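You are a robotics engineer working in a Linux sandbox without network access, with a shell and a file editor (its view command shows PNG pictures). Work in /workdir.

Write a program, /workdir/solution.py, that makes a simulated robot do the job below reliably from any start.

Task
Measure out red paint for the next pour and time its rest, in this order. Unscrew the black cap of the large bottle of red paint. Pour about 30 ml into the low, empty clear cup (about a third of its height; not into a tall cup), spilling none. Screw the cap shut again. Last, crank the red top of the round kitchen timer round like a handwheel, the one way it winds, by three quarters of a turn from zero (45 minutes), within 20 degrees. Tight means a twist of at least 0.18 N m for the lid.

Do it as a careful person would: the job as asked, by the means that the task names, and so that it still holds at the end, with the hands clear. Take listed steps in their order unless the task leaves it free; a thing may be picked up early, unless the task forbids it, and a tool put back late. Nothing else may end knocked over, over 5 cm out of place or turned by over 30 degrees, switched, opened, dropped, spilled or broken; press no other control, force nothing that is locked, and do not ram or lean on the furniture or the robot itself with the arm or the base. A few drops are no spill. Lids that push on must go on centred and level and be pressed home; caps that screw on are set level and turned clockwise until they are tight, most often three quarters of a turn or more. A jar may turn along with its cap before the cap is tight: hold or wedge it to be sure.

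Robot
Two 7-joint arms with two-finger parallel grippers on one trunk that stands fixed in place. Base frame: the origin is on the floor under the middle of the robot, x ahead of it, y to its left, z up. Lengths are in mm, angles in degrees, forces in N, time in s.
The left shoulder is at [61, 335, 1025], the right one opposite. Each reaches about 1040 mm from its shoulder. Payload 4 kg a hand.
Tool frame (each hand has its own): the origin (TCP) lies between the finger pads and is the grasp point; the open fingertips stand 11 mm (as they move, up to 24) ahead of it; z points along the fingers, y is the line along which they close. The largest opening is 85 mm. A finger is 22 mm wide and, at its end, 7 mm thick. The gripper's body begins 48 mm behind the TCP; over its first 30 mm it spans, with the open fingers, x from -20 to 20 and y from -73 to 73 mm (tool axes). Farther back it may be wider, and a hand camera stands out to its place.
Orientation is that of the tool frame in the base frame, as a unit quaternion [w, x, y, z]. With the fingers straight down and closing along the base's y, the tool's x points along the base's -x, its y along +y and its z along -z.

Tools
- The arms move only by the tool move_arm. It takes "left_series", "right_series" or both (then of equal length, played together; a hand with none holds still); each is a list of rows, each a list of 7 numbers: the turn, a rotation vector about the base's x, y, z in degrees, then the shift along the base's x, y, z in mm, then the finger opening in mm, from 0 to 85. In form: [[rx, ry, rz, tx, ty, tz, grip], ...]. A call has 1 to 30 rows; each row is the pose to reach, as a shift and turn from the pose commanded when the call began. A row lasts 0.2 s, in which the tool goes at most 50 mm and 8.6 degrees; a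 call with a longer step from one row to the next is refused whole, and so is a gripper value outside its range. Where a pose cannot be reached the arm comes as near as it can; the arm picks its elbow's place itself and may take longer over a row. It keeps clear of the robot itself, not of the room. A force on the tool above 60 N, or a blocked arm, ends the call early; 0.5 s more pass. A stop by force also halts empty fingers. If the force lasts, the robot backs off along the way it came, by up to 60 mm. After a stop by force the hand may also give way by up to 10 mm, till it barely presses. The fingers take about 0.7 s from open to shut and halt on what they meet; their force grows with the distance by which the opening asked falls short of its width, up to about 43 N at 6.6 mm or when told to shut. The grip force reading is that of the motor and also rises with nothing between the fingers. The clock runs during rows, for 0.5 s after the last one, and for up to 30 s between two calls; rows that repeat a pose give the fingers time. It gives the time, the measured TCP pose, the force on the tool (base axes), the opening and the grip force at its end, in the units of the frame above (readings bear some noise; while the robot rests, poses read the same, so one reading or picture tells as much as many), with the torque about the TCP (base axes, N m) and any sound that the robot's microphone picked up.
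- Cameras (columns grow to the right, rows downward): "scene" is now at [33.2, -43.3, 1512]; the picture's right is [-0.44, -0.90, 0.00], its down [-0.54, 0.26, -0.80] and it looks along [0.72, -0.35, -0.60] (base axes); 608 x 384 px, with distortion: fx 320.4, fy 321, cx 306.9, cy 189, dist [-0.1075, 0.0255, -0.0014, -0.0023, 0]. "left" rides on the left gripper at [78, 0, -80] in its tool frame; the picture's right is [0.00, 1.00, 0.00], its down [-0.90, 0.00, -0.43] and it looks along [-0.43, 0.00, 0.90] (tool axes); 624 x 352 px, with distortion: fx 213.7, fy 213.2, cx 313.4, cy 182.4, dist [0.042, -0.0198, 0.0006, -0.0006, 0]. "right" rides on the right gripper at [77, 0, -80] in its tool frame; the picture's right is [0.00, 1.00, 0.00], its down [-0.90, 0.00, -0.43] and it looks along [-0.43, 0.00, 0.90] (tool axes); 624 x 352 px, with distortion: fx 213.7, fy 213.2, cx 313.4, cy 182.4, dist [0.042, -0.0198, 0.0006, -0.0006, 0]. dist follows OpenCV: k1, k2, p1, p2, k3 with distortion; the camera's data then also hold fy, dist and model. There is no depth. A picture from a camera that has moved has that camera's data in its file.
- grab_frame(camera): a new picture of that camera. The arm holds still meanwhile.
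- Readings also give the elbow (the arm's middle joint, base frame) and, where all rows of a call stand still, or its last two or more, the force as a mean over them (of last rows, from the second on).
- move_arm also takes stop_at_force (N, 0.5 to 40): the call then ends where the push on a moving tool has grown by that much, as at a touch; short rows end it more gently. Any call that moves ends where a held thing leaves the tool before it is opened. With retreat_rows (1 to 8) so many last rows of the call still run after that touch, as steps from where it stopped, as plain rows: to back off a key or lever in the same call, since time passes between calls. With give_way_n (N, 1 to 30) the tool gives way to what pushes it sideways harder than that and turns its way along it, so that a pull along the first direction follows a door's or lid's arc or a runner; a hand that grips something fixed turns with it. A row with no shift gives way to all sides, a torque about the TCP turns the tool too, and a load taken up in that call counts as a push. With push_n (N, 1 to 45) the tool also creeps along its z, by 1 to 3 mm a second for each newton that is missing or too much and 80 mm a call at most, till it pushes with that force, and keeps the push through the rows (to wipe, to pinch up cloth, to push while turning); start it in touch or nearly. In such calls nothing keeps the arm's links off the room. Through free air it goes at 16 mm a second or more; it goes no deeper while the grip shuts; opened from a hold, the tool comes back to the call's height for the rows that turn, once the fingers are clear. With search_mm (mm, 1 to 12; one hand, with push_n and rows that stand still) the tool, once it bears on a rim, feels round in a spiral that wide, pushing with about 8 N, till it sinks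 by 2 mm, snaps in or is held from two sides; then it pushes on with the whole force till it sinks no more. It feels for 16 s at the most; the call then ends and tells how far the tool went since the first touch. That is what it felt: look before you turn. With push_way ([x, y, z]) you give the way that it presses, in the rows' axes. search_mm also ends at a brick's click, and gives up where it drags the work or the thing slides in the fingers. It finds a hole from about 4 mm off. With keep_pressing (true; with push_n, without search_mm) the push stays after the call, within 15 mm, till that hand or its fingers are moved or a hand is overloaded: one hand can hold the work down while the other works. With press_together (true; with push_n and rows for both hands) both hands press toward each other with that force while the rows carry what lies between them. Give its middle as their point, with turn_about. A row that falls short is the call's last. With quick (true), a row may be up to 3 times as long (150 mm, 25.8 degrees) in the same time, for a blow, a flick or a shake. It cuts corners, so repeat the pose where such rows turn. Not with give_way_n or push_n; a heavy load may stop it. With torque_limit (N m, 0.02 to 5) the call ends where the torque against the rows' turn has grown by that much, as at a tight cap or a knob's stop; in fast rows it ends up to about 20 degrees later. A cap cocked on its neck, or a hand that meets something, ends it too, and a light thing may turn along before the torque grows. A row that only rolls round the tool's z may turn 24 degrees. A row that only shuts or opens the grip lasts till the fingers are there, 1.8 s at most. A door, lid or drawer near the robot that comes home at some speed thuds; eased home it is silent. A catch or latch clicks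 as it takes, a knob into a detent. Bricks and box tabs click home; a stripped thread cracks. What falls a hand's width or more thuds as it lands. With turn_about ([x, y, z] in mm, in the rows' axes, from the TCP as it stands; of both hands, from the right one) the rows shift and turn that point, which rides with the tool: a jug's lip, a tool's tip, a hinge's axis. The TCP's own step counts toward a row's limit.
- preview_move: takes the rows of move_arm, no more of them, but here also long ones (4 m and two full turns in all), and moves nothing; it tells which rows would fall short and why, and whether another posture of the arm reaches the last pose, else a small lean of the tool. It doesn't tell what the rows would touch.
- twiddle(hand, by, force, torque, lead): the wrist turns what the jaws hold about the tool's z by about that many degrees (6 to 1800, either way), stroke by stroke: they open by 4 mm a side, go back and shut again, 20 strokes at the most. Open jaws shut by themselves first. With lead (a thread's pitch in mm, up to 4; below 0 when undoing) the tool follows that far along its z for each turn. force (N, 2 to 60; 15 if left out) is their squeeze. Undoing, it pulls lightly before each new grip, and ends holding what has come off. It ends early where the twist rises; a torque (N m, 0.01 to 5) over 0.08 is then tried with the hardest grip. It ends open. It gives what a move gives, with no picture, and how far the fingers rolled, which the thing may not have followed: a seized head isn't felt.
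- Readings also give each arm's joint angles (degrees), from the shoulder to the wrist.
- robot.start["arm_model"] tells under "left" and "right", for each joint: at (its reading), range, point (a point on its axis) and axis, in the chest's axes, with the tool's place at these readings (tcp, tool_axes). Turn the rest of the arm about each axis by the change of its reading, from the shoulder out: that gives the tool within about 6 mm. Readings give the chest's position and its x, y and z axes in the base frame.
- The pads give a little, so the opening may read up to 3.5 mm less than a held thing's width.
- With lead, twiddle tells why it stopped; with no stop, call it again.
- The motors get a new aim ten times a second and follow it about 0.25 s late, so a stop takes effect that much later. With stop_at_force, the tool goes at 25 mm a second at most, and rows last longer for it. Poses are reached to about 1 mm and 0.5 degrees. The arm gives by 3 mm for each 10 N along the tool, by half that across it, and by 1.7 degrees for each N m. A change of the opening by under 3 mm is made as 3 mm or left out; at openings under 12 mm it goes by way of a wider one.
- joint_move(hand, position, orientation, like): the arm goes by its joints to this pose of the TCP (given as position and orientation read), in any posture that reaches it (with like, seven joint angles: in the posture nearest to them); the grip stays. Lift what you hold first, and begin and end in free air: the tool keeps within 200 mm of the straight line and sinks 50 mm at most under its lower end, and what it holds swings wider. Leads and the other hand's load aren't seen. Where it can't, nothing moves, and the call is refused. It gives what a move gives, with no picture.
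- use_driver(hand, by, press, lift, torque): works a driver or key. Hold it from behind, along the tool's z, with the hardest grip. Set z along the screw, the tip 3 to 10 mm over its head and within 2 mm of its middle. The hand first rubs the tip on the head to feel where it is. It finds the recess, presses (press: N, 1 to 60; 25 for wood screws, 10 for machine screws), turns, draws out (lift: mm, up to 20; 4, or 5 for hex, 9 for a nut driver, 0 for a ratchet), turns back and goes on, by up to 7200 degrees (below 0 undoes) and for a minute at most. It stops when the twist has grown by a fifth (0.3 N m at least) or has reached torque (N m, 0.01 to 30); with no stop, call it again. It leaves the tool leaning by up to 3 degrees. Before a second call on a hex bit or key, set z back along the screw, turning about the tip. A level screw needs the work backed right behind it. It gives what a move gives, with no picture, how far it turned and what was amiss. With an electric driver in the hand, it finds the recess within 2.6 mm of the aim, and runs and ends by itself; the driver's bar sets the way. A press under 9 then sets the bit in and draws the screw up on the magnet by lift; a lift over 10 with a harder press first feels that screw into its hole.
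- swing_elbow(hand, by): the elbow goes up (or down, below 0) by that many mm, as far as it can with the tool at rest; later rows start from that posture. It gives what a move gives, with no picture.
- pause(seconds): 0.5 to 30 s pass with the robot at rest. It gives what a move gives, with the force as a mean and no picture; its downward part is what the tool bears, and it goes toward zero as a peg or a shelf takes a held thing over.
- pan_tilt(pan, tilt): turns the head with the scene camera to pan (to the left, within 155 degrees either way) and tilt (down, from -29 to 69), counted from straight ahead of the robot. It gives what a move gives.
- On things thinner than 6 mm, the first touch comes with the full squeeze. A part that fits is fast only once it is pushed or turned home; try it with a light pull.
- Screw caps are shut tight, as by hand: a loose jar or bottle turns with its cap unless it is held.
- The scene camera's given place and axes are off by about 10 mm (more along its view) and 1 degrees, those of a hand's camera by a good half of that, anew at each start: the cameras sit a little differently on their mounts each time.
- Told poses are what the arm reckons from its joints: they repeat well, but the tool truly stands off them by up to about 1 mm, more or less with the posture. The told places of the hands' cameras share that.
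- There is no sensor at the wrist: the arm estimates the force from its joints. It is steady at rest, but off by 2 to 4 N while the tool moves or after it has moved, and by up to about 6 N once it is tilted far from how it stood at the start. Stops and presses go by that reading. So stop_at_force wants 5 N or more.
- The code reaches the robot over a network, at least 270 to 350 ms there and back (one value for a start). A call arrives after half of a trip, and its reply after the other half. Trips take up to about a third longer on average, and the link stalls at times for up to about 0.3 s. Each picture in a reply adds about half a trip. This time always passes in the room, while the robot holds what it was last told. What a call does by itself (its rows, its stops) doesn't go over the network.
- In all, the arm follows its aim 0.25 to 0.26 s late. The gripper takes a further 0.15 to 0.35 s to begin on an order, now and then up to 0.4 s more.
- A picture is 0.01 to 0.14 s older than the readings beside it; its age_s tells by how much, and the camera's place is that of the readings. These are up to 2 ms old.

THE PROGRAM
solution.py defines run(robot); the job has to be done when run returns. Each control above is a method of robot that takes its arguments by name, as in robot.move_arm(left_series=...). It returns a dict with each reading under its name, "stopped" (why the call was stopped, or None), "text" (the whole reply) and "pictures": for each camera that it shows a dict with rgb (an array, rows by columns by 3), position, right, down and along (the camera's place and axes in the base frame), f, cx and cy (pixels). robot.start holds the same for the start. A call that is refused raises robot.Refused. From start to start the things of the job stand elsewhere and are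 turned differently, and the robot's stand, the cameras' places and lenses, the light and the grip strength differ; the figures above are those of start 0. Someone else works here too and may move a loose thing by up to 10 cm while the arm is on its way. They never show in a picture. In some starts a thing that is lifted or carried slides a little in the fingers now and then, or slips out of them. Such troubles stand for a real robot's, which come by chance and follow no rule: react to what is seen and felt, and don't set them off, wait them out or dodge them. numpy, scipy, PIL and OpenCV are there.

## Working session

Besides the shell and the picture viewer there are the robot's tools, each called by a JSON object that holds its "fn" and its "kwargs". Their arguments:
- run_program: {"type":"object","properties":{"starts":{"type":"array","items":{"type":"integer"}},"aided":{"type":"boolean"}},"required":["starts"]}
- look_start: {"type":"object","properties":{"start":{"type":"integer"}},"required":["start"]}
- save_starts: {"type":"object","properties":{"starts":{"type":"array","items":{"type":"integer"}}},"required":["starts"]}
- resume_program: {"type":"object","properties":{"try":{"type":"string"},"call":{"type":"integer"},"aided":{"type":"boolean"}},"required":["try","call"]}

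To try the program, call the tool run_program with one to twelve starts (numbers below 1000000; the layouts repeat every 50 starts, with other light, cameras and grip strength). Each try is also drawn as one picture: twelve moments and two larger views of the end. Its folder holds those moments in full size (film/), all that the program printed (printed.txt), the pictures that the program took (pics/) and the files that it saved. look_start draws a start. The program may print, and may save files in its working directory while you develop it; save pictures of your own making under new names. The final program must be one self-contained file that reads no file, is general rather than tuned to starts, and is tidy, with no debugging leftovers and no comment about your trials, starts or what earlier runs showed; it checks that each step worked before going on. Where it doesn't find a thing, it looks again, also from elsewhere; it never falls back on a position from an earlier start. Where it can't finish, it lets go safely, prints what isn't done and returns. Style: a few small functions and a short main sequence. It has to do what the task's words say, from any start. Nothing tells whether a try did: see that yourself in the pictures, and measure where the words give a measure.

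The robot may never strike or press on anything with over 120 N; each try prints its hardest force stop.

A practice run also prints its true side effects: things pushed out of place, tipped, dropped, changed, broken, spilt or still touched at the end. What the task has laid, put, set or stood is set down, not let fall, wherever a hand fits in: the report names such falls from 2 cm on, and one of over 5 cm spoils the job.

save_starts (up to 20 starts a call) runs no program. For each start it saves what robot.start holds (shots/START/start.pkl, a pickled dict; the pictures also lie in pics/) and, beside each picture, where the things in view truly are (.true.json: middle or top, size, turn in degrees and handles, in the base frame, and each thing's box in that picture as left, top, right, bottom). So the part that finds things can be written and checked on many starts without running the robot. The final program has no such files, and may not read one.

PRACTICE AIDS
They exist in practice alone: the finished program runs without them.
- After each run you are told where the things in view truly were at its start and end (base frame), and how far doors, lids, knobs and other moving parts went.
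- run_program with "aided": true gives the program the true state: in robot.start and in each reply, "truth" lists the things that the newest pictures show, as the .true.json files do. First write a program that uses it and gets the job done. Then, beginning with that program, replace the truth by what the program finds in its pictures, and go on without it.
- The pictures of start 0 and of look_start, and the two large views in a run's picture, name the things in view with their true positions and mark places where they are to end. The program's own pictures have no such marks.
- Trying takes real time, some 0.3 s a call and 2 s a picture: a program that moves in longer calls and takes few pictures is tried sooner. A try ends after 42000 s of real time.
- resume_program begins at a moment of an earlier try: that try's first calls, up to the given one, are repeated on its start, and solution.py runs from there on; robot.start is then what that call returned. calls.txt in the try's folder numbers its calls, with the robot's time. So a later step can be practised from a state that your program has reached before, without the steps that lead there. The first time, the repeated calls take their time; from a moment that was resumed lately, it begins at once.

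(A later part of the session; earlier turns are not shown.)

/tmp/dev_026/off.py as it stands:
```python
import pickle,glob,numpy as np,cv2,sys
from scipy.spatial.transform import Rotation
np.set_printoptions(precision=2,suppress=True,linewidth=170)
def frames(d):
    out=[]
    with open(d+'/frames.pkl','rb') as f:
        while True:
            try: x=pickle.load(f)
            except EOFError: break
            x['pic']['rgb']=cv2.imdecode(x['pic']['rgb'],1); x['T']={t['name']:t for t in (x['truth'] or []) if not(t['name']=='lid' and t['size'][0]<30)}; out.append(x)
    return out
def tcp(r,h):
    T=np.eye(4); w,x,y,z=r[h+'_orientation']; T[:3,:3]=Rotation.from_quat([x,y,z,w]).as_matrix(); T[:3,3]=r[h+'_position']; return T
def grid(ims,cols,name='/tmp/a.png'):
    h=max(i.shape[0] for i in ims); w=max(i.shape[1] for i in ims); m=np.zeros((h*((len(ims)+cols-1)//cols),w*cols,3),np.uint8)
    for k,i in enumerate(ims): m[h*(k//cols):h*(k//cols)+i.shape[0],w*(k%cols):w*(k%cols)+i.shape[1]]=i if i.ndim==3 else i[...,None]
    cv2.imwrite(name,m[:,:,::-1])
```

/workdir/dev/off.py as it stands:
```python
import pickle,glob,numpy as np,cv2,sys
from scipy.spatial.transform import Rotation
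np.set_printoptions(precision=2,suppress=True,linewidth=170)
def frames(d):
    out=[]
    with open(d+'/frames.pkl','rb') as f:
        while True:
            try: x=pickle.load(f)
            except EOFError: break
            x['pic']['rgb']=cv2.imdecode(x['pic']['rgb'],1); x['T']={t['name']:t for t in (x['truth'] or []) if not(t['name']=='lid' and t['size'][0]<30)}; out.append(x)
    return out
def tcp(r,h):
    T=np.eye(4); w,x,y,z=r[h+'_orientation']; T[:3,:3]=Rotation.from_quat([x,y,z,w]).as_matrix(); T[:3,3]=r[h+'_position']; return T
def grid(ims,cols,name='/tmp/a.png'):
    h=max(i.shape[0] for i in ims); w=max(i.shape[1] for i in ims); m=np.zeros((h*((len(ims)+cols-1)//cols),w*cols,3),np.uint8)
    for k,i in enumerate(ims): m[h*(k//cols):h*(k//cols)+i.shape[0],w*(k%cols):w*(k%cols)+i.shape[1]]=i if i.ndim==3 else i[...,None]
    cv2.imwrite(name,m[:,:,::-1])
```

```bash
cd /workdir; cat dev/lg.sh; cat dev/rec.py; python3 dev/sum.py runs/038*; grep -n -B12 -A6 "fell short" runs/038_start56/printed.txt | cut -c1-260 | head -80
```

```text
#!/bin/bash
sed 's/ move_arm//; s/, /,/g; s/\.0\b//g' /workdir/runs/$1/log.txt | cut -c1-${2:-200}


import pickle as _pickle, time as _time, traceback as _tb
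_log = open('log.txt', 'w')
def log(*a): print(*a, file=_log, flush=True)
class _Rec:
    def __init__(s, robot):
        s._r = robot; s.start = robot.start; s.Refused = robot.Refused; s.last = robot.start; s.n = 0; s.tt = {}; s.f = open('frames.pkl', 'wb')
    def __getattr__(s, name):
        def call(**k):
            try: r = getattr(s._r, name)(**k)
            except s._r.Refused as e:
                log('REFUSED', name, str(e)[:300]); raise
            s.n += 1
            who = '>'.join(f.name for f in _tb.extract_stack() if f.filename.endswith('solution.py') and f.name not in ('call', 'run', '<module>', 'go', 'move'))
            if 'left_position' in r:
                s.last = r
                hs = [k['hand']] if 'hand' in k else [h for h in ('left', 'right') if h + '_series' in k]
                ex = ' / '.join(l for l in r['text'].split('\n') if not l.startswith(('left', 'right', 'chest', 'head', 'time')))
                log(f"#{s.n} t={r['time']} {who} {name}", *[f"{h} p={r[h+'_position']} F={r[h+'_ft_force']} T={r[h+'_torque']} gap={r[h+'_finger_gap']} J={[round(j) for j in r[h+'_joint angles']]}" for h in hs], ex)
            elif name == 'preview_move': log(f"#{s.n} {who} preview", r['text'][:250])
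            for c, p in r.get('pictures', {}).items():
                q = dict(p); q['rgb'] = cv2.imencode('.png', p['rgb'])[1]
                _pickle.dump(dict(n=s.n, who=who, cam=c, pic=q, truth=r.get('truth'), last={a: b for a, b in s.last.items() if a not in ('pictures', 'truth')}), s.f); s.f.flush()
            if r.get('truth'):
                tt = {t['name']: f"{t['name'][:7]} {[round(x) for x in t['centre']]} y{t.get('yaw','')} t{t.get('tilt','')} {t.get('now','')}" for t in r['truth'] if t['name'] in ('large paint bottle', 'clean paint cup', 'dial', 'kitchen timer') or t['name'] == 'lid' and 30 < t['size'][0] < 45}
                new = [v for k, v in tt.items() if s.tt.get(k) != v]; s.tt.update(tt)
                if new: log(f'#{s.n}   truth', '; '.join(new))
            return r
        return call
_run = run
def run(robot):
    _run(_Rec(robot))
== runs/038_start17
 survey [[(bo 0.98) (ti 0.99) (cu 0.92)]]
 cap ['[727.5 -440.] [728.5 -439.5] [0.99,0.44,0.36,0.33,0.29,0.43,0.47]'] ['[80. 93.] 161.0']
 locate bot:0.75/0.87 bot:0.85/0.85 cup:1.0/0.99 cup:0.98/0.99 cup:0.98/0.99 cup:0.99/0.99 cup:0.98/0.99 cup:0.98/0.99 cup:0.98/0.99 cup:0.98/0.99 cup:0.98/0.99 cup:0.98/0.99 cup:0.99/0.99 cup:0.99/0.99 cup:0.99/0.99 cup:0.99/0.99 cup:0.99/0.99 cup:0.99/0.99 cup:0.98/0.99 cup:0.69/0.98 tim:1.0/0.99 tim:0.97/0.99 tim:0.99/0.99 tim:0.98/0.99 tim:0.99/0.99 tim:0.97/0.99 tim:0.99/0.99 tim:0.97/0.99 tim:1.0/0.99 tim:0.95/0.99 tim:0.99/0.99 tim:0.97/0.99 tim:1.0/0.99 tim:0.98/0.99 tim:1.0/0.99
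 slid 0.73:-0.2 0.75:-1.3 0.77:-1.3 0.77:0.1 0.78:-0.1 0.78:-0.1 0.76:-0.2 0.75:0.3 0.76:-0.4 0.78:-0. 0.75:0.1 0.63*12:0.2 0.71:0.1 0.74:-0.1 0.75:-3.3 0.75:-0.2 0.77:-0.1 0.77:-0.3 0.69:-3.8 0.76:-6.5 0.72:-5.2
 dose 89:23.1 | [31.5] seat ['13.9', '-0.4'] gap ['[-0.2 -0.3 -0.2]']
  #43 ttle>unscrew><genexpr>>twiddle  rolled: -340.0 / strokes: 3 / st: it has come off 
  #131 close_bottle>seat_cap  st in row 6 (right hand): the force on the tool changed by as much as was asked; the commanded pose now lies 
  #132 close_bottle>seat_cap  the right tool went since the first touch: [-1.7,2.4,-14.3] / st in row 2 (right hand): it sank and bears aga
  #135 close_bottle><genexpr>>twiddle  rolled: 260.0 / strokes: 4 / st: torque asked for
  #165 wind_timer>crank  stops so far: 1 / st in row 30 (right hand): the arm was blocked (hand on something outside); the commanded p
  #174 wind_timer>crank  stops so far: 2 / st in row 30 (right hand): the arm was blocked (hand on something outside); the commanded p
  #183 wind_timer>crank  stops so far: 3 / st in row 30 (right hand): the arm was blocked (hand on something outside); the commanded p
  #192 wind_timer>crank  stops so far: 4 / st in row 30 (right hand): the arm was blocked (hand on something outside); the commanded p
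 wound -0.6 61.4 125.1 188.3 252.5 266.8 269.3
== runs/038_start19
 survey [[(ti 1.0) (cu 0.97) (bo 0.98)]]
 cap ['[695. -40.] [694. -39.5] [0.99,0.45,0.36,0.4,0.27,0.21,0.33]'] ['[80. 93.] 165.0']
 locate bot:0.87/0.87 bot:0.94/0.83 cup:1.0/0.99 cup:1.0/0.99 cup:1.0/0.99 cup:1.0/0.99 cup:1.0/0.99 cup:0.99/0.99 cup:0.99/0.99 cup:0.99/0.99 cup:0.99/0.99 cup:0.99/0.99 cup:0.99/0.99 cup:0.99/0.99 cup:0.99/0.99 cup:0.96/0.99 tim:1.0/0.99 tim:0.95/0.99 tim:0.98/0.99 tim:0.95/0.99 tim:0.96/0.99 tim:0.95/0.99 tim:0.97/0.99 tim:0.96/0.99 tim:0.97/0.99 tim:0.96/0.99 tim:0.97/0.99 tim:0.95/0.99 tim:0.97/0.99
 slid 0.72:-0.5 0.74:-0. 0.67:-0. 0.72:2. 0.73:-0.3 0.68:-0.4 0.74:-0.5 0.75:-0.5 0.73:-0.1 0.67:-0.4 0.67:-0.3 0.71:-5.6 0.73:-5.2 0.73:-5.4 0.67:-4.6 0.65:-0.9 0.71:-1. 0.75*2:-19.5 0.72:-20. 0.71:-19.4 0.78:-18.1
 dose 85:10.1 85:12.2 85:13.9 85:14.7 85:15.6 85:15.1 85.5:16.9 85.5:18.2 85.5:18.2 86.0:20.4 86.0:21.3 86.0:21.7 86.0:21.7 86.5:25.8 86.5:26.3 | [28.6] seat ['-1.5'] gap ['[0.2 0.1 0.3]']
  #43 ttle>unscrew><genexpr>>twiddle  rolled: -350.0 / strokes: 3 / st: it has come off 
  #139 close_bottle>seat_cap  st in row 10 (right hand): the force on the tool changed by as much as was asked; the commanded pose now lies
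  #142 close_bottle><genexpr>>twiddle  rolled: 270.0 / strokes: 4 / st: torque asked for
  #172 wind_timer>crank  stops so far: 1 / st in row 30 (right hand): the arm was blocked (hand on something outside); the commanded p
  #181 wind_timer>crank  stops so far: 2 / st in row 30 (right hand): the arm was blocked (hand on something outside); the commanded p
  #190 wind_timer>crank  stops so far: 3 / st in row 30 (right hand): the arm was blocked (hand on something outside); the commanded p
  #199 wind_timer>crank  stops so far: 4 / st in row 30 (right hand): the arm was blocked (hand on something outside); the commanded p
 wound 0.8 67.5 133.6 198.9 265.3 272.3
== runs/038_start26
 survey [[(bo 0.68) (cu 1.0) (ti 1.0)] [(bo 0.99) (cu 1.0) (ti 1.0)]]
 cap ['[660. -422.5] [659. -419.6] [0.99,0.42,0.36,0.33,0.33,0.36,0.47]'] ['[82. 95.] 155.0']
 locate bot:0.88/0.9 bot:0.94/0.87 cup:1.0/0.99 cup:0.97/0.99 cup:0.97/0.99 cup:0.97/0.99 cup:0.96/0.99 cup:0.96/0.99 cup:0.95/0.99 cup:0.94/0.99 cup:0.94/0.99 cup:0.94/0.99 cup:0.93/0.99 cup:0.93/0.99 cup:0.89/0.99 tim:0.99/0.99 tim:0.9/0.99 tim:0.96/0.99 tim:0.91/0.99 tim:0.97/0.99 tim:0.91/0.99 tim:0.96/0.99 tim:0.9/0.99 tim:0.96/0.99 tim:0.91/0.99 tim:0.96/0.99 tim:0.92/0.99 tim:0.96/0.99
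 slid 0.79:-0.2 0.79:0.6 0.76:0.1 0.84:1.7 0.81:-0.7 0.8:-0.9 0.74:-1.4 0.79:-0.7 0.81:-0.6 0.77:0.2 0.79:-0.3 0.78:-0.8 0.82:-1.1 0.78:-0.6 0.81:-0.3 0.83:-0.3 0.79:-0.3 0.75:-1.1 0.79:-0.5 0.81:-0.7 0.85:1.
 dose 84:9.7 84:11.0 84:12.6 84:13.0 84:13.5 84:14.3 84:14.3 84.5:15.6 84.5:16.0 84.5:16.4 84.5:16.0 85.0:17.3 85.0:19.0 85.0:19.0 85.5:21.7 85.5:21.7 86.0:23.1 86.0:23.5 86.0:24.9 86.0:25.8 86.0:25.8 86.5:26.8 | [31.0] seat ['-0.6'] gap ['[0.3 0.1 0.1]']
  #57 ttle>unscrew><genexpr>>twiddle  rolled: -350.0 / strokes: 3 / st: it has come off 
  #161 close_bottle>seat_cap  st in row 10 (right hand): the force on the tool changed by as much as was asked; the commanded pose now lies
  #164 close_bottle><genexpr>>twiddle  rolled: 260.0 / strokes: 4 / st: torque asked for
  #222 wind_timer>crank  st in row 4 (right hand): the held thing left the tool; the commanded pose is now the measured one
 wound 0.0 62.6 126.9 192.1 258.6 272.1
== runs/038_start28
 survey [[(bo 0.98) (cu 0.99) (ti 0.99)]]
 cap ['[625. -380.] [626.6 -380.] [0.99,0.39,0.39,0.29,0.25,0.35,0.45]'] ['[78. 91.] 135.0']
 locate bot:0.68/0.87 bot:0.78/0.86 cup:1.0/0.99 cup:0.99/0.99 cup:1.0/0.99 cup:0.99/0.99 cup:0.98/0.99 cup:0.99/0.99 cup:0.99/0.99 cup:1.0/0.99 cup:0.99/0.99 cup:0.99/0.99 cup:0.98/0.99 cup:0.99/0.99 cup:0.98/0.99 cup:0.99/0.99 tim:1.0/0.99 tim:0.99/0.99 tim:1.0/0.99 tim:0.99/0.99 tim:1.0/0.99 tim:0.98/0.99 tim:1.0/0.99 tim:0.98/0.99 tim:1.0/0.99 tim:0.98/0.99 tim:1.0/0.99 tim:0.99/0.99 tim:1.0/0.99
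 slid 0.74:-14.1 0.73:-13.8 0.75:-13.3 0.86:-13.6 0.8:0.4 0.82:0.5 0.82:-0.2 0.78:0.4 0.78:0.1 0.65*9:0.3 0.67:0.4 0.78:0. 0.65:1.1 0.7:-0. 0.82:1.5 0.82:0.5 0.79:0.4 0.79:-0. 0.77:-0.3 0.8:-0.3 0.83:1.2
 dose 85:11.4 85:12.6 85:13.5 85:13.9 85:15.1 85:15.1 85.5:16.9 85.5:16.9 86.0:19.0 86.0:19.0 86.5:22.2 86.5:22.2 87.0:24.9 87.0:27.2 | [27.7] seat ['13.7', '-0.8'] gap ['[0.1 0. 0.]']
  #43 ttle>unscrew><genexpr>>twiddle  rolled: -340.0 / strokes: 3 / st: it has come off 
  #139 close_bottle>seat_cap  st in row 6 (right hand): the force on the tool changed by as much as was asked; the commanded pose now lies 
  #140 close_bottle>seat_cap  the right tool went since the first touch: [-0.5,-2.4,-14.3] / st in row 2 (right hand): it sank and bears ag
  #143 close_bottle><genexpr>>twiddle  rolled: 260.0 / strokes: 4 / st: torque asked for
 wound 1.6 70.2 134.8 197.8 260.7 270.0
== runs/038_start51
 survey [[(bo 0.99) (cu 0.95) (ti 0.98)]]
 cap ['[675. -460.] [676.9 -460.6] [0.99,0.4,0.35,0.32,0.3,0.38,0.49]'] ['[75. 89.] 145.0']
 locate bot:0.76/0.94 bot:0.88/0.94 cup:1.0/0.99 cup:0.97/0.99 cup:0.96/0.99 cup:0.95/0.99 cup:0.96/0.99 cup:0.96/0.99 cup:0.98/0.99 cup:0.98/0.99 cup:0.98/0.99 cup:0.99/0.99 cup:0.98/0.99 cup:0.99/0.99 cup:0.99/0.99 cup:0.99/0.99 cup:0.99/0.99 cup:0.99/0.99 cup:0.99/0.99 cup:0.32/0.96 tim:1.0/0.99 tim:0.9/0.99 tim:0.96/0.99 tim:0.9/0.99 tim:0.96/0.99 tim:0.91/0.99 tim:0.95/0.99 tim:0.91/0.99 tim:0.95/0.99 tim:0.9/0.99 tim:0.96/0.99
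 slid 0.92:0.3 0.93:1.1 0.96:0.6 0.95:3.3 0.96:1.1 0.94:1. 0.96:0.5 0.94:1.3 0.9:0.6 0.79:-1.4 0.77:-1.1 0.88:0.6 0.91:1.2 0.92:0.9 0.95:3.2 0.96:0.7 0.95:0.4 0.96:0.7 0.89:0.9 0.91:-0.1 0.91:0.8
 dose 89:24.4 | [32.5] seat ['12.7', '-1.5'] gap ['[-0.1 -0.2 -0.2]']
  #43 ttle>unscrew><genexpr>>twiddle  rolled: -350.0 / strokes: 3 / st: it has come off 
  #46 open_bottle>lay_cap  st in row 6 (right hand): the force on the tool changed by as much as was asked; the commanded pose now lies 
  #131 close_bottle>seat_cap  st in row 7 (right hand): the force on the tool changed by as much as was asked; the commanded pose now lies 
  #132 close_bottle>seat_cap  the right tool went since the first touch: [-2.2,0.4,-14.4] / st in row 2 (right hand): it sank and bears aga
  #135 close_bottle><genexpr>>twiddle  rolled: 261.0 / strokes: 4 / st: torque asked for
  #175 wind_timer>crank  st in row 4 (right hand): the held thing left the tool; the commanded pose is now the measured one
 wound 1.0 68.3 135.1 199.3 270.0
== runs/038_start52
 survey [[(bo 0.83) (cu 1.0) (ti 0.95)]]
 cap ['[735. 420.] [737.5 420.7] [0.99,0.41,0.44,0.33,0.24,0.24,0.39]'] ['[101. 106.] 179.0']
 locate bot:0.62/0.91 bot:0.76/0.9 cup:1.0/0.99 cup:0.99/0.99 cup:1.0/0.99 cup:0.99/0.99 cup:0.99/0.99 cup:1.0/0.99 cup:0.99/0.99 cup:0.99/0.99 cup:0.99/0.99 cup:0.99/0.99 cup:0.99/0.99 cup:0.99/0.99 cup:0.99/0.99 cup:1.0/0.99 tim:1.0/0.99 tim:0.92/0.99 tim:0.98/0.99 tim:0.92/0.99 tim:0.98/0.99 tim:0.92/0.99 tim:0.97/0.99 tim:0.92/0.99 tim:0.98/0.99 tim:0.92/0.99 tim:0.98/0.99
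 slid 0.85:-0. 0.84:-0.1 0.83:0.5 0.79:0.1 0.81:0.8 0.8:0.7 0.82:0.3 0.75:0.6 0.8:0.8 0.73:1.1 0.73:1.4 0.77:0.9 0.73:2.1 0.81:1. 0.84:2.9 0.82:1.1 0.8:1.2 0.81:0.2 0.81:1.3 0.85:1.2 0.78:1.
 dose 85:10.5 85:13.5 85:14.3 85:14.7 85:16.0 85:16.0 85.5:16.9 85.5:18.2 85.5:18.2 86.0:22.2 86.0:21.7 86.5:23.5 86.5:24.0 86.5:26.8 | [26.8] seat ['-1.2'] gap ['[0.2 0. 0.1]']
  #43 ttle>unscrew><genexpr>>twiddle  rolled: -350.0 / strokes: 3 / st: it has come off 
  #138 close_bottle>seat_cap  st in row 10 (left hand): the force on the tool changed by as much as was asked; the commanded pose now lies 
  #141 close_bottle><genexpr>>twiddle  rolled: 251.0 / strokes: 4 / st: torque asked for
  #171 wind_timer>crank  stops so far: 1 / st in row 30 (right hand): the arm was blocked (hand on something outside); the commanded p
  #180 wind_timer>crank  stops so far: 2 / st in row 30 (right hand): the arm was blocked (hand on something outside); the commanded p
  #189 wind_timer>crank  stops so far: 3 / st in row 30 (right hand): the arm was blocked (hand on something outside); the commanded p
  #198 wind_timer>crank  stops so far: 4 / st in row 30 (right hand): the arm was blocked (hand on something outside); the commanded p
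 wound 0.0 65.8 134.0 201.3 268.1
== runs/038_start54
 survey [[(ti 1.0) (cu 0.97) (bo 0.89)] [(ti 0.99) (bo 0.97) (cu 0.97) (ca 1.0)]]
 cap ['[662.5 -395.] [661.5 -394.4] [0.99,0.45,0.34,0.36,0.29,0.33,0.46]'] ['[92. 105.] 165.0']
 locate bot:0.68/0.88 bot:0.78/0.89 bot:0.76/0.9 bot:0.85/0.91 cup:1.0/0.99 cup:0.99/0.99 cup:1.0/0.99 cup:0.99/0.99 cup:0.99/0.99 cup:1.0/0.99 cup:1.0/0.99 cup:0.99/0.99 cup:0.99/0.99 cup:0.99/0.99 cup:0.99/0.99 cup:0.99/0.99 cup:0.99/0.99 cup:0.99/0.99 cup:0.99/0.99 cup:0.98/0.99 tim:1.0/0.99 tim:0.99/0.99 tim:0.99/0.99 tim:0.97/0.99 tim:0.99/0.99 tim:0.98/0.99 tim:1.0/0.99 tim:0.98/0.99 tim:0.99/0.99 tim:0.99/0.99 tim:0.99/0.99 tim:0.99/0.99 tim:0.99/0.99
 slid 0.83:-0.8 0.83:0.2 0.84:-6.9 0.89:-6.1 0.86:-0. 0.86:-0.3 0.86:-0.4 0.82:-0.5 0.81:-0.9 0.86:-0.3 0.85:-0. 0.81:-0.6 0.82:-0.6 0.82:-6.7 0.87:-5.3 0.83:0.1 0.85:-0.1 0.85:-0.1 0.83:0.1 0.8:-4.7 0.81:-3.9
 dose 87:16.4 87:18.2 87:19.5 87:21.3 87:21.7 87:22.2 87:23.5 87:24.0 87:26.3 | [28.6] seat ['-5.0'] gap ['[-0.1 -0.2 -0.2]']
  #43 ttle>unscrew><genexpr>>twiddle  rolled: -340.0 / strokes: 3 / st: it has come off 
  #45 open_bottle>lay_cap  st in row 16 (right hand): the held thing left the tool; the commanded pose is now the measured one
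  TROUBLE unscrew the cap the right hand lost what it held
  #161 close_bottle><genexpr>>twiddle  rolled: 260.0 / strokes: 4 / st: torque asked for
  #191 wind_timer>crank  stops so far: 1 / st in row 30 (right hand): the arm was blocked (hand on something outside); the commanded p
  #200 wind_timer>crank  stops so far: 2 / st in row 30 (right hand): the arm was blocked (hand on something outside); the commanded p
  #209 wind_timer>crank  stops so far: 3 / st in row 30 (right hand): the arm was blocked; the commanded pose is now the measured one
  #218 wind_timer>crank  stops so far: 4 / st in row 30 (right hand): the arm was blocked (hand on something outside); the commanded p
 wound -0.1 64.1 129.3 192.6 256.9 269.7
== runs/038_start56
 survey [[(bo 0.95) (cu 1.0) (ti 1.0)] [(bo 0.97) (cu 1.0) (ti 1.0) (ca 1.0)] [(bo 0.92) (cu 0.80) (ti 1.0) (ca 0.95)]]
 cap ['[760. -450.] [759.3 -450.] [0.79,0.36,0.42,0.39,0.33,0.32,0.41]', '[700. 102.5] [700.8 101.4] [0.99,0.46,0.36,0.26,0.26,0.44,0.5]'] ['[7. 10.] 181.0', '[86. 93.] 159.0']
 locate bot:0.67/0.94 bot:0.8/0.92 bot:0.7/0.94 bot:0.83/0.95 cup:0.98/0.99 cup:0.98/0.99 cup:0.98/0.99 cup:0.98/0.99 cup:0.98/0.99 cup:0.98/0.99 cup:0.97/0.99 cup:0.97/0.99 cup:0.97/0.99 cup:0.98/0.99 cup:0.99/0.99 cup:0.98/0.99 cup:0.98/0.99 cup:0.99/0.99 bot:0.78/0.96 bot:0.89/0.95 tim:1.0/0.99 tim:1.0/0.99 tim:1.0/0.99 tim:1.0/0.99 tim:1.0/0.99 tim:1.0/0.99 tim:1.0/0.99 tim:1.0/0.99 tim:1.0/0.99 tim:1.0/0.99 tim:1.0/0.99 tim:1.0/0.99 tim:1.0/0.99
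 slid 0.9:-0.7 0.88:-0.5 0.91:0.2 0.92:-0. 0.93:-0.2 0.92:0.4 0.92:-0.3 0.89:0.4 0.91:-0.1 0.74:-1.2 0.76:-1.4 0.74:0.2 0.83:0.4 0.92:-0.1 0.97:1.4 0.93:0.1 0.95:-0.8 0.9:-0.1 0.97:-0.4 0.98:1. 0.98:0.7 0.96:0.1 0.95:0.2 0.91:-0.1 0.92:0.4 0.92:2.2
 dose 85:0.7 85:6.5 85:8.5 85:11.4 85:12.6 85:12.6 85.5:15.1 85.5:15.6 85.5:15.6 86.0:18.2 86.0:18.6 86.0:19.9 86.0:20.8 86.0:21.3 86.0:20.4 86.5:23.5 86.5:24.9 86.5:25.8 86.5:25.8 87.0:27.7 | [29.1] seat ['-5.0'] gap ['[0.2 0.1 0.1]']
  #43 ttle>unscrew><genexpr>>twiddle  rolled: -350.0 / strokes: 3 / st: it has come off 
  TROUBLE unscrew the cap the right arm stopped: it fell short
  #46 let_go>lay_cap  st in row 9 (right hand): the held thing left the tool; the commanded pose is now the measured one
  TROUBLE unscrew the cap the right hand lost what it held
  TROUBLE screw the cap shut the cap lay upside down
  #231 close_bottle><genexpr>>twiddle  rolled: 250.0 / strokes: 4 / st: torque asked for
  #261 wind_timer>crank  stops so far: 1 / st in row 30 (left hand): the arm was blocked (hand on something outside); the commanded po
  #270 wind_timer>crank  stops so far: 2 / st in row 30 (left hand): the arm was blocked (hand on something outside); the commanded po
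  #279 wind_timer>crank  stops so far: 3 / st in row 30 (left hand): the arm was blocked (hand on something outside); the commanded po
  #288 wind_timer>crank  stops so far: 4 / st in row 30 (left hand): the arm was blocked (hand on something outside); the commanded po
 wound 2.9 64.8 127.7 191.6 256.2 271.2
== runs/038_start57
 survey [[(cu 0.93) (bo 0.98) (ti 1.0)]]
 cap ['[727.5 440.] [729.4 440.5] [0.99,0.4,0.38,0.31,0.22,0.26,0.35]'] ['[88. 101.] 165.0']
 locate bot:0.82/0.92 bot:0.87/0.89 cup:0.98/0.99 cup:1.0/0.99 cup:1.0/0.99 cup:0.99/0.99 cup:0.99/0.99 cup:1.0/0.99 cup:1.0/0.99 cup:0.99/0.99 cup:0.99/0.99 cup:0.99/0.99 cup:0.99/0.99 cup:0.99/0.99 cup:1.0/0.99 cup:0.99/0.99 cup:0.99/0.99 cup:0.99/0.99 cup:1.0/0.99 tim:1.0/0.99 tim:1.0/0.99 tim:1.0/0.99 tim:1.0/0.99 tim:1.0/0.99 tim:1.0/0.99 tim:1.0/0.99 tim:1.0/0.99 tim:1.0/0.99 tim:1.0/0.99 tim:1.0/0.99 tim:1.0/0.99 tim:1.0/0.99
 slid 0.88:-0.5 0.84:-0. 0.84:-0.3 0.83:1.7 0.85:0.5 0.9:0.5 0.87:0.4 0.83:0.6 0.83:0.1 0.77:0.2 0.76:0. 0.7:0.5 0.82:0.4 0.87:-0.1 0.9:1.4 0.87:0.2 0.86:0.2 0.86:-0.5 0.86:-0.1 0.89:-0.1 0.84:1.4
 dose 88:7.3 88:14.3 88:19.0 88:22.6 88:24.4 88:26.8 | [32.0] seat ['-0.8'] gap ['[0.3 0.3 0.4]']
  #43 ttle>unscrew><genexpr>>twiddle  rolled: -350.0 / strokes: 3 / st: it has come off 
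  #133 close_bottle>seat_cap  st in row 10 (left hand): the force on the tool changed by as much as was asked; the commanded pose now lies 
  #136 close_bottle><genexpr>>twiddle  rolled: 250.0 / strokes: 4 / st: torque asked for
  #194 wind_timer>crank  st in row 5 (right hand): the held thing left the tool; the commanded pose is now the measured one
 wound 0.0 68.9 135.2 201.9 256.5 272.2
== runs/038_start59
 survey [[(cu 0.94) (bo 0.86) (ti 1.0)]]
 cap ['[722.5 -380.] [724. -379.8] [0.99,0.52,0.36,0.26,0.34,0.4,0.51]'] ['[90. 107.] 170.0']
 locate bot:0.61/0.96 bot:0.71/0.89 cup:1.0/0.99 cup:0.99/0.99 cup:0.98/0.99 cup:0.97/0.99 cup:0.98/0.99 cup:0.97/0.99 cup:0.96/0.99 cup:0.95/0.99 cup:0.95/0.99 cup:0.95/0.99 cup:0.94/0.99 cup:0.95/0.99 cup:0.92/0.99 tim:1.0/0.99 tim:0.92/0.99 tim:0.98/0.99 tim:0.92/0.99 tim:0.99/0.99 tim:0.93/0.99 tim:0.99/0.99 tim:0.92/0.99 tim:1.0/0.99 tim:0.92/0.99 tim:1.0/0.99 tim:0.92/0.99 tim:0.99/0.99
 slid 0.83:-0.4 0.89:0.2 0.91:0.6 0.91:0.6 0.92:0.2 0.88:0.1 0.91:-0.4 0.89:-0.3 0.88:0.2 0.88:0.2 0.87:0.2 0.86:-0.4 0.86:0.3 0.9:0.3 0.86:0.7 0.86:-0.3 0.91:-0.3 0.91:0.1 0.92:-0.1 0.83:-0. 0.84:1.2
 dose 84:11.0 84:12.2 84:12.6 84:13.5 84:14.3 84:14.3 84.5:16.0 84.5:16.4 84.5:16.9 84.5:17.3 84.5:17.3 85.0:18.6 85.0:19.9 85.0:20.8 85.0:20.8 85.5:22.2 85.5:22.2 86.0:24.4 86.0:24.4 86.5:27.2 | [29.6] seat ['14.3', '-0.3'] gap ['[0. -0.1 0.]']
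  #43 ttle>unscrew><genexpr>>twiddle  rolled: -340.0 / strokes: 3 / st: it has come off 
  #144 close_bottle>seat_cap  st in row 6 (right hand): the force on the tool changed by as much as was asked; the commanded pose now lies 
  #145 close_bottle>seat_cap  the right tool went since the first touch: [0.8,1.0,-14.4] / st in row 2 (right hand): it sank and bears agai
  #148 close_bottle><genexpr>>twiddle  rolled: 270.0 / strokes: 4 / st: torque asked for
 wound 0.0 72.0 133.5 200.8 266.6 275.9
== runs/038_start68
 survey [[(bo 0.97) (cu 0.72) (ti 0.99)] [(cu 0.95) (bo 0.97) (ti 1.0)]]
 cap ['[697.5 480.] [700.2 480.5] [0.99,0.48,0.49,0.32,0.27,0.28,0.36]'] ['[70. 78.] 166.0']
 locate bot:0.53/0.94 bot:0.77/0.92 cup:0.99/0.91 cup:1.0/0.99 cup:0.99/0.99 cup:1.0/0.99 cup:0.99/0.99 cup:0.99/0.99 cup:0.99/0.99 cup:0.99/0.99 cup:0.99/0.99 cup:0.99/0.99 cup:0.99/0.99 cup:0.99/0.99 cup:0.99/0.99 cup:0.97/0.99 tim:1.0/0.99 tim:1.0/0.99 tim:0.99/0.99 tim:0.98/0.99 tim:0.99/0.99 tim:0.98/0.99 tim:1.0/0.99 tim:0.99/0.99 tim:0.97/0.99 tim:1.0/0.99 tim:1.0/0.99 tim:1.0/0.99 tim:0.99/0.99
 slid 0.9:-0.3 0.9:-0.3 0.89:-0.7 0.88:-0. 0.89:-0.3 0.71:-2.1 0.75:-1.3 0.84:-0.4 0.87:-0.6 0.86:0. 0.9:0.9 0.89:-0.3 0.89:-0.2 0.88:1.
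 dose 85:14.3 85:15.6 85:18.2 85:18.6 85:18.6 85.5:19.9 85.5:20.8 85.5:21.3 85.5:22.6 85.5:23.5 85.5:23.1 86.0:24.9 86.0:25.4 86.0:25.8 86.0:27.2 | [28.2] seat ['14.2', '-0.3'] gap ['[0.4 0.2 0.2]']
  #46 ttle>unscrew><genexpr>>twiddle  rolled: -360.0 / strokes: 3 / st: it has come off 
  #143 close_bottle>seat_cap  st in row 7 (left hand): the force on the tool changed by as much as was asked; the commanded pose now lies o
  #144 close_bottle>seat_cap  the left tool went since the first touch: [-1.5,1.6,-14.4] / st in row 2 (left hand): it sank and bears again
  #147 close_bottle><genexpr>>twiddle  rolled: 260.0 / strokes: 4 / st: torque asked for
 wound 1.2 61.2 127.3 192.6 257.3 274.1
== runs/038_start70
 survey [[(cu 1.0) (bo 0.98) (ti 1.0)]]
 cap ['[695. -60.] [693.7 -60.2] [0.99,0.45,0.36,0.38,0.29,0.2,0.31]'] ['[79. 94.] 162.0']
 locate bot:0.7/0.94 bot:0.86/0.95 cup:0.99/0.99 cup:0.97/0.99 cup:0.96/0.99 cup:0.96/0.99 cup:0.94/0.99 cup:0.94/0.99 cup:0.94/0.99 cup:0.93/0.99 cup:0.94/0.99 cup:0.95/0.99 cup:0.96/0.99 cup:0.96/0.99 cup:0.97/0.99 cup:0.98/0.99 tim:1.0/0.99 tim:0.94/0.99 tim:1.0/0.99 tim:0.95/0.99 tim:1.0/0.99 tim:0.94/0.99 tim:1.0/0.99 tim:0.95/0.99 tim:1.0/0.99 tim:0.95/0.99 tim:0.99/0.99
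 slid 0.86:-0.8 0.86:-0.7 0.79:-0. 0.9:-0.6 0.88:0.6 0.91:0.5 0.91:-0.1 0.81:0.7 0.93:0.6 0.7:-0.2 0.7:-0.5 0.88:0.4 0.77:0.4 0.87:0.9 0.9:1. 0.9:1. 0.92:1.1 0.92:0.3 0.93:0.7 0.83:1.1 0.9:0.9
 dose 85:10.1 85:11.4 85:12.6 85:14.7 85:15.1 85:16.0 85:16.0 85.5:17.7 85.5:18.2 85.5:19.5 85.5:21.3 85.5:20.8 86.0:23.5 86.0:23.5 86.5:26.3 | [26.3] seat ['13.9', '-0.8'] gap ['[0.1 -0.1 0.]']
  #43 ttle>unscrew><genexpr>>twiddle  rolled: -340.0 / strokes: 3 / st: it has come off 
  #139 close_bottle>seat_cap  st in row 7 (right hand): the force on the tool changed by as much as was asked; the commanded pose now lies 
  #140 close_bottle>seat_cap  the right tool went since the first touch: [-0.3,-2.0,-14.5] / st in row 2 (right hand): it sank and bears ag
  #143 close_bottle><genexpr>>twiddle  rolled: 260.0 / strokes: 4 / st: torque asked for
  #183 wind_timer>crank  st in row 5 (right hand): the held thing left the tool; the commanded pose is now the measured one
 wound 0.0 66.2 133.2 203.3 270.7
1:Trying to unscrew the cap: the right arm stopped: it fell short.
2-Trying to unscrew the cap: the right hand lost what it held.
3-The cup holds about 29 ml.
4-Trying to screw the cap shut: the cap lay upside down.
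```

```bash
cd /workdir; for d in runs/038*; do echo $d; grep -E "^.{0,12}(roll|poured) " $d/printed.txt | sed -E 's/.*roll ([0-9.]+) ml ([0-9.]+).*/\1:\2/' | tr '\n' ' ' | sed -E 's/([0-9.]+:0.0 )+([0-9.]+:0.0 )/\2/' ; echo; done
```

```text
runs/038_start17

runs/038_start19

runs/038_start26

runs/038_start28

runs/038_start51

runs/038_start52

runs/038_start54

runs/038_start56

runs/038_start57

runs/038_start59

runs/038_start68

runs/038_start70
```

```bash
cd /workdir; for s in 17 51 57; do echo == $s; dev/lg.sh 038_start$s 230 | grep -E "dose|^roll|^poured|clean p" | tail -22; done
```

```text
== 17
roll 80 ml 0
#86 t=194.5 pour>dose left p=[794.6,54.8,878.1] F=[-1.6,0.4,-1.7] T=[0.12,-0.13,0.18] gap=49.6 J=[15,64,-3,97,11,-64,80] 
roll 81 ml 0
#88 t=196.2 pour>dose left p=[794.7,55.1,877.6] F=[-1.7,0.8,-1.6] T=[0.13,-0.09,0.14] gap=49.3 J=[15,64,-2,97,11,-64,80] 
roll 82 ml 0
#90 t=197.8 pour>dose left p=[794.9,55.6,878.3] F=[-1.8,0.2,-1.5] T=[0.13,-0.07,0.26] gap=49.3 J=[15,64,-2,97,11,-64,81] 
roll 83 ml 0
#92 t=199.5 pour>dose left p=[794.9,55.5,876.9] F=[-1.6,0.3,-2] T=[0.08,-0.12,0.27] gap=49.3 J=[16,64,-2,97,11,-64,82] 
roll 84 ml 0
#94 t=201.2 pour>dose left p=[795,55.2,878.1] F=[-1.7,0.8,-1.7] T=[0.08,-0.14,0.18] gap=49.3 J=[16,64,-1,97,11,-64,82] 
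roll 85 ml 0
#96 t=202.8 pour>dose left p=[794.2,54.6,878.1] F=[-1.1,1.3,-1.9] T=[0.17,-0.23,0.06] gap=49.3 J=[16,64,-1,97,11,-64,83] 
roll 86 ml 0
#98 t=204.6 pour>dose left p=[794.4,54.9,878.3] F=[-1,1.3,-2] T=[0.2,-0.28,-0.01] gap=49.3 J=[16,64,0,97,11,-64,84] 
roll 87 ml 0
#100 t=206.2 pour>dose left p=[794.8,55.1,878.3] F=[-1.5,0.9,-2] T=[0.23,-0.28,0.09] gap=49.3 J=[17,64,0,97,10,-64,84] 
roll 88 ml 0
#102 t=207.9 pour>dose left p=[794.9,55.3,877.9] F=[-1.6,1.8,-1.6] T=[0.25,-0.18,0.12] gap=49.3 J=[17,64,1,97,10,-64,85] 
roll 89 ml 23.1
#104 t=209.9 pour>dose left p=[795.5,55.6,878.9] F=[-1.1,0.8,-1.7] T=[0.12,-0.22,0.17] gap=49.3 J=[14,64,-4,97,11,-64,77] 
#105 t=212.8 pour>dose pause 
poured 31.514575909067595
== 51
roll 80 ml 0
#86 t=200 pour>dose left p=[755.3,74.7,877.9] F=[1.3,-0.9,-2] T=[-0.15,0.13,-0.13] gap=48.7 J=[20,62,6,106,10,-72,74] 
roll 81 ml 0
#88 t=201.7 pour>dose left p=[755.5,75.1,877.7] F=[1.5,-1.2,-0.9] T=[-0.04,0.29,-0.13] gap=48.7 J=[20,62,6,106,11,-72,74] 
roll 82 ml 0
#90 t=203.5 pour>dose left p=[755.4,74.8,877.9] F=[2,-1.1,-0.3] T=[0.04,0.33,-0.16] gap=48.7 J=[20,62,7,106,11,-72,75] 
roll 83 ml 0
#92 t=205.1 pour>dose left p=[755.5,74.9,878.7] F=[1.8,-0.6,-0.7] T=[-0.03,0.29,-0.26] gap=48.7 J=[20,62,7,106,10,-72,76] 
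roll 84 ml 0
#94 t=206.8 pour>dose left p=[755.7,74.7,877.9] F=[1.8,0.2,-1.6] T=[-0.13,0.17,-0.28] gap=48.7 J=[21,62,7,106,10,-72,77] 
roll 85 ml 0
#96 t=208.5 pour>dose left p=[755.8,74.8,878.4] F=[2.2,0.6,-1.2] T=[-0.16,0.17,-0.31] gap=48.7 J=[21,62,8,106,10,-72,77] 
roll 86 ml 0
#98 t=210.2 pour>dose left p=[755.7,74.7,878.4] F=[1.6,-0.1,-1.2] T=[-0.09,0.14,-0.21] gap=48.7 J=[21,62,8,106,10,-72,78] 
roll 87 ml 0
#100 t=211.9 pour>dose left p=[755.7,74.4,878.5] F=[0.7,0.7,-1.6] T=[-0.08,0.1,-0.3] gap=48.7 J=[22,62,9,106,10,-72,79] 
roll 88 ml 0
#102 t=213.8 pour>dose left p=[755.8,74.5,878.1] F=[0.9,0.7,-1.2] T=[-0.17,0.11,-0.21] gap=48.7 J=[22,62,9,106,10,-73,79] 
roll 89 ml 24.4
#104 t=215.9 pour>dose left p=[756.2,75.2,878.7] F=[0.6,0.1,-0.8] T=[-0.18,0.08,-0.1] gap=48.7 J=[19,62,4,106,11,-72,71] 
#105 t=218.7 pour>dose pause 
poured 32.484202355320356
== 57
#87 t=188.9 pour>dose right p=[816.7,8.6,878.7] F=[1.5,-1.3,-0.7] T=[0.09,0.28,-0.01] gap=50.6 J=[34,67,23,88,9,-60,57] 
roll 82 ml 0
#89 t=190.6 pour>dose right p=[816.7,8.9,878.4] F=[1.4,-0.8,1.3] T=[-0.12,0.43,-0.02] gap=50.6 J=[34,68,23,88,9,-60,58] 
roll 83 ml 0
#91 t=192.4 pour>dose right p=[816.6,9,878.6] F=[1.8,0.4,0.1] T=[-0.04,0.39,-0.24] gap=50.6 J=[34,68,23,88,9,-60,58] 
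roll 84 ml 0
#93 t=194 pour>dose right p=[816.6,9.2,878.5] F=[2.5,-0.1,-1.4] T=[0.11,0.2,-0.17] gap=50.6 J=[35,68,24,88,8,-60,59] 
roll 85 ml 0
#95 t=195.5 pour>dose right p=[816.6,9,878.8] F=[1.2,-1.8,-1] T=[0.21,0.27,-0.22] gap=50.6 J=[35,68,24,88,8,-60,60] 
roll 86 ml 0
#97 t=197.2 pour>dose right p=[817,8.7,878.2] F=[-0.9,0.1,0.3] T=[0.07,0.5,-0.45] gap=50.6 J=[35,68,25,88,9,-60,60] 
roll 87 ml 0
#99 t=198.7 pour>dose right p=[816.9,9,877.8] F=[-0.4,-0.8,-0.4] T=[0.05,0.44,-0.28] gap=50.6 J=[35,68,25,88,9,-60,61] 
roll 88 ml 7.3
roll 88 ml 14.3
roll 88 ml 19
roll 88 ml 22.6
roll 88 ml 24.4
roll 88 ml 26.8
#106 t=203.1 pour>dose right p=[817.4,7.5,879.9] F=[1.4,-0.4,-2.3] T=[0.08,0.05,-0.3] gap=50.6 J=[32,67,20,88,10,-60,53] 
#107 t=206 pour>dose pause 
poured 31.99857982336922
```

```bash
cd /workdir; dev/lg.sh 038_start56 330 | sed -n '/^#40 /,/^#50 /p'
```

```text
#40 t=94.9 open_bottle>unscrew>travel right p=[678,-160.3,962.9] F=[-0.8,-0.6,0.3] T=[0.15,-0.14,0.15] gap=60.3 J=[20,51,15,42,-12,88,6] 
#41 t=96.6 open_bottle>unscrew right p=[678,-160.2,934.8] F=[-0.3,-1.1,0.1] T=[0.14,0.02,0.1] gap=60.3 J=[20,52,15,46,-12,83,6] 
#42 t=98.7 open_bottle>unscrew>take right p=[678.1,-160.4,935.1] F=[-0.5,-1.4,0.5] T=[0.12,0.01,0.07] gap=35.7 J=[20,52,15,46,-12,83,6] 
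#43 t=125.1 open_bottle>unscrew><genexpr>>twiddle twiddle right p=[677.3,-160.1,943.7] F=[-0.8,0.3,-0.6] T=[-0.04,-0.1,-0.29] gap=35.7 J=[8,53,-23,45,19,85,162] fingers rolled: -350 / strokes: 3 / stopped: it has come off its thread and is still held
#43   truth large p [678,-161,854] y173 t0 ; lid [678,-160,929] y162 t0 
#44 t=126.5 open_bottle>unscrew right p=[677.2,-159.5,960.5] F=[-0.7,-0.1,-0.8] T=[-0.02,-0.08,-0.08] gap=35.7 J=[8,53,-23,42,19,87,162] 
#44   truth lid [678,-160,946] y162 t0 
#45 t=130.4 open_bottle>lay_cap right p=[736.6,-379.2,959.5] F=[-0.8,0.3,0.9] T=[0.04,0.04,0.04] gap=35.7 J=[-13,72,-95,22,88,108,175] 
#45   truth lid [737,-379,947] y161 t1 
TROUBLE unscrew the cap the right arm stopped: it fell short
#46 t=133 let_go>lay_cap right p=[748.5,-339.7,841] F=[-1.5,0.1,0.5] T=[0.03,0.01,-0.13] gap=0 J=[-14,84,-102,36,96,102,165] stopped in row 9 (right hand): the held thing left the tool; the commanded pose is now the measured one
#46   truth lid [759,-450,791] y-148 t180 
TROUBLE unscrew the cap the right hand lost what it held
#47 t=134.7 let_go>withdraw>open right p=[748.6,-339.7,841.1] F=[-1.6,0.1,0.5] T=[0.02,-0.01,-0.14] gap=24.9 J=[-15,84,-102,36,96,102,165] 
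#47   truth lid [759,-450,790] y-148 t180 
#48 t=136.2 let_go>withdraw right p=[748.4,-339.7,868.6] F=[-1,0.4,-0.2] T=[-0.04,-0.22,0.03] gap=24.9 J=[-14,81,-101,33,95,104,166] 
#49 t=142.8 let_go>withdraw>park>travel right p=[682.1,-339,1019.2] F=[0,-0.4,0.5] T=[0.07,0,0.03] gap=85.2 J=[-18,59,-72,39,57,104,-1] 
#50 t=149 let_go>withdraw>park>travel joint_move right p=[535.5,-425.7,1019.9] F=[0.9,0.2,0.2] T=[-0.1,0.32,-0.01] gap=85.2 J=[-80,15,-68,127,-9,1,27] 
```

```bash
cd /workdir; for d in runs/0[123]*; do [ -f $d/log.txt ] || continue; l=$(grep -E "^(roll|poured) " $d/log.txt | grep -v " ml 0.0$" | sed -E 's/roll ([0-9.]+) ml ([0-9.]+).*/\1:\2/; s/poured ([0-9]+\.[0-9]).*/=>\1/' | tr '\n' ' '); [ -n "$l" ] && echo "$(basename $d) $(echo $l | cut -d' ' -f1-4) ... $(echo $l | grep -o '=>[0-9.]*' | tr '\n' ' ')"; done; cat dev/lib.py
```

```text
014_start1 87.0:8.5 87.0:13.9 87.0:16.9 87.0:18.6 ... =>30.5 =>30.5 
018_start2 84:8.9 84:10.5 84:12.6 84:13.0 ... =>31.5 
018_start3 87:16.0 87:18.2 87:19.0 87:20.8 ... =>31.5 
018_start4 87:17.3 87:19.0 87:19.5 87:21.7 ... =>30.0 
018_start5 85:11.8 85:13.5 85:13.5 85.5:16.4 ... =>32.9 
018_start6 85:12.6 85:14.3 85:15.1 85:15.6 ... =>27.2 
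018_start7 86:9.7 86:13.9 86:13.0 86.5:16.4 ... =>34.4 
019_start2 88:10.1 88:16.9 88:20.8 88:23.5 ... =>31.5 
020_start1 85:11.4 85:13.0 85:12.6 85.5:16.0 ... =>31.0 
020_start2 89:24.0 =>30.5 ... =>30.5 
020_start6 88:7.3 88:14.7 88:17.7 88:20.8 ... =>29.1 
020_start7 88:6.9 88:14.3 88:19.5 88:21.7 ... =>31.9 
021_start0 85:13.5 85:13.9 85:15.1 85:16.0 ... =>29.1 
021_start10 85:11.8 85:13.9 85:13.9 85.5:16.4 ... =>25.8 =>39.9 
021_start12 87:9.7 87:14.7 87:18.2 87:18.6 ... =>31.0 
021_start5 83:2.3 83:2.3 83.5:10.5 83.5:11.4 ... =>30.0 
021_start6 85:12.6 85:13.5 85:13.9 85:16.4 ... =>29.5 
021_start9 85:11.0 85:13.5 85:13.9 85:15.6 ... =>28.6 
025_start10 87:16.9 87:18.6 87:19.9 87:20.4 ... =>31.0 
025_start11 88:1.0 88:7.3 88:18.6 88:22.6 ... =>31.5 
025_start13 88:1.5 88:15.1 88:21.3 88:24.0 ... =>31.0 
025_start14 86:1.0 86:6.5 86:11.8 86:14.3 ... =>29.5 
025_start15 86:1.0 86:12.2 86:15.6 86:16.0 ... =>29.1 
025_start16 84:9.7 84:11.0 84:13.0 84:12.6 ... =>28.6 
025_start17 85:11.4 85:13.0 85:13.9 85:15.1 ... =>29.5 
025_start18 88:1.0 88:10.1 88:18.2 88:21.3 ... =>31.0 
025_start19 85:11.8 85:12.2 85:13.5 85:13.9 ... =>30.0 
025_start20 84:6.5 84:9.3 84:11.4 84:12.6 ... =>28.6 
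025_start8 85:8.1 85:7.3 85.5:6.1 86.0:17.7 ... =>27.2 
026_start20 85:13.5 85:14.7 85:15.1 85:16.4 ... =>29.5 
026_start21 84:8.5 84:12.2 84:11.8 84.5:15.1 ... =>27.7 
026_start22 89:21.7 89:24.0 89:27.2 =>31.5 ... =>31.5 
026_start23 85:6.1 85:11.8 85:13.9 85:16.0 ... =>27.7 
026_start24 89:24.9 =>33.4 ... =>33.4 
026_start25 84:5.3 84:6.1 84:8.9 84:11.0 ... =>26.7 
026_start26 85:10.5 85:13.5 85:13.9 85:15.6 ... =>26.7 
026_start27 88:18.6 88:20.8 88:22.6 88:23.1 ... =>31.0 
026_start28 87:7.3 87:14.3 87:16.4 87:16.4 ... =>32.4 
026_start29 85:12.2 85:13.5 85:14.3 85:15.6 ... =>30.5 
026_start3 88:1.0 88:11.8 88:17.3 88:21.3 ... =>29.1 
026_start5 88:5.3 88:16.9 88:19.9 88:23.1 ... =>33.9 
038_start17 89:23.1 =>31.5 ... =>31.5 
038_start19 85:10.1 85:12.2 85:13.9 85:14.7 ... =>28.6 
038_start26 84:9.7 84:11.0 84:12.6 84:13.0 ... =>31.0 
038_start28 85:11.4 85:12.6 85:13.5 85:13.9 ... =>27.7 
038_start51 89:24.4 =>32.4 ... =>32.4 
038_start52 85:10.5 85:13.5 85:14.3 85:14.7 ... =>26.7 
038_start54 87:16.4 87:18.2 87:19.5 87:21.3 ... =>28.6 
038_start56 85:0.7 85:6.5 85:8.5 85:11.4 ... =>29.1 
038_start57 88:7.3 88:14.3 88:19.0 88:22.6 ... =>31.9 
038_start59 84:11.0 84:12.2 84:12.6 84:13.5 ... =>29.5 
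038_start68 85:14.3 85:15.6 85:18.2 85:18.6 ... =>28.1 
038_start70 85:10.1 85:11.4 85:12.6 85:14.7 ... =>26.2 
import sys; sys.path.insert(0,'/workdir/dev')
from off import *
def log(*a): print(*a)
exec(''.join(open(f).read() for f in sorted(glob.glob('/workdir/dev/p[0-9].py'))))
def mounts(F):
    M={}
    for h in('left','right'):
        c=[mount_error(f['pic'],tcp(f['last'],h)) for f in [f for f in F if f['cam']==h and f['last'][h+'_finger_gap']>84][:2]]
        if c: M[h]=max(c,key=lambda x:x[1])[0]
    M['scene']=np.eye(4)
    return M
def draw(view,clouds,k=3,col=(0,255,0),im=None):
    if im is None: im=cv2.resize(view.picture['rgb'],None,fx=k,fy=k,interpolation=cv2.INTER_CUBIC)
    for c in clouds:
        for p in view.project(c): cv2.circle(im,tuple(int(x) for x in((p+.5)*k*8-4)),8,col,-1,cv2.LINE_AA,3)
    return im
```

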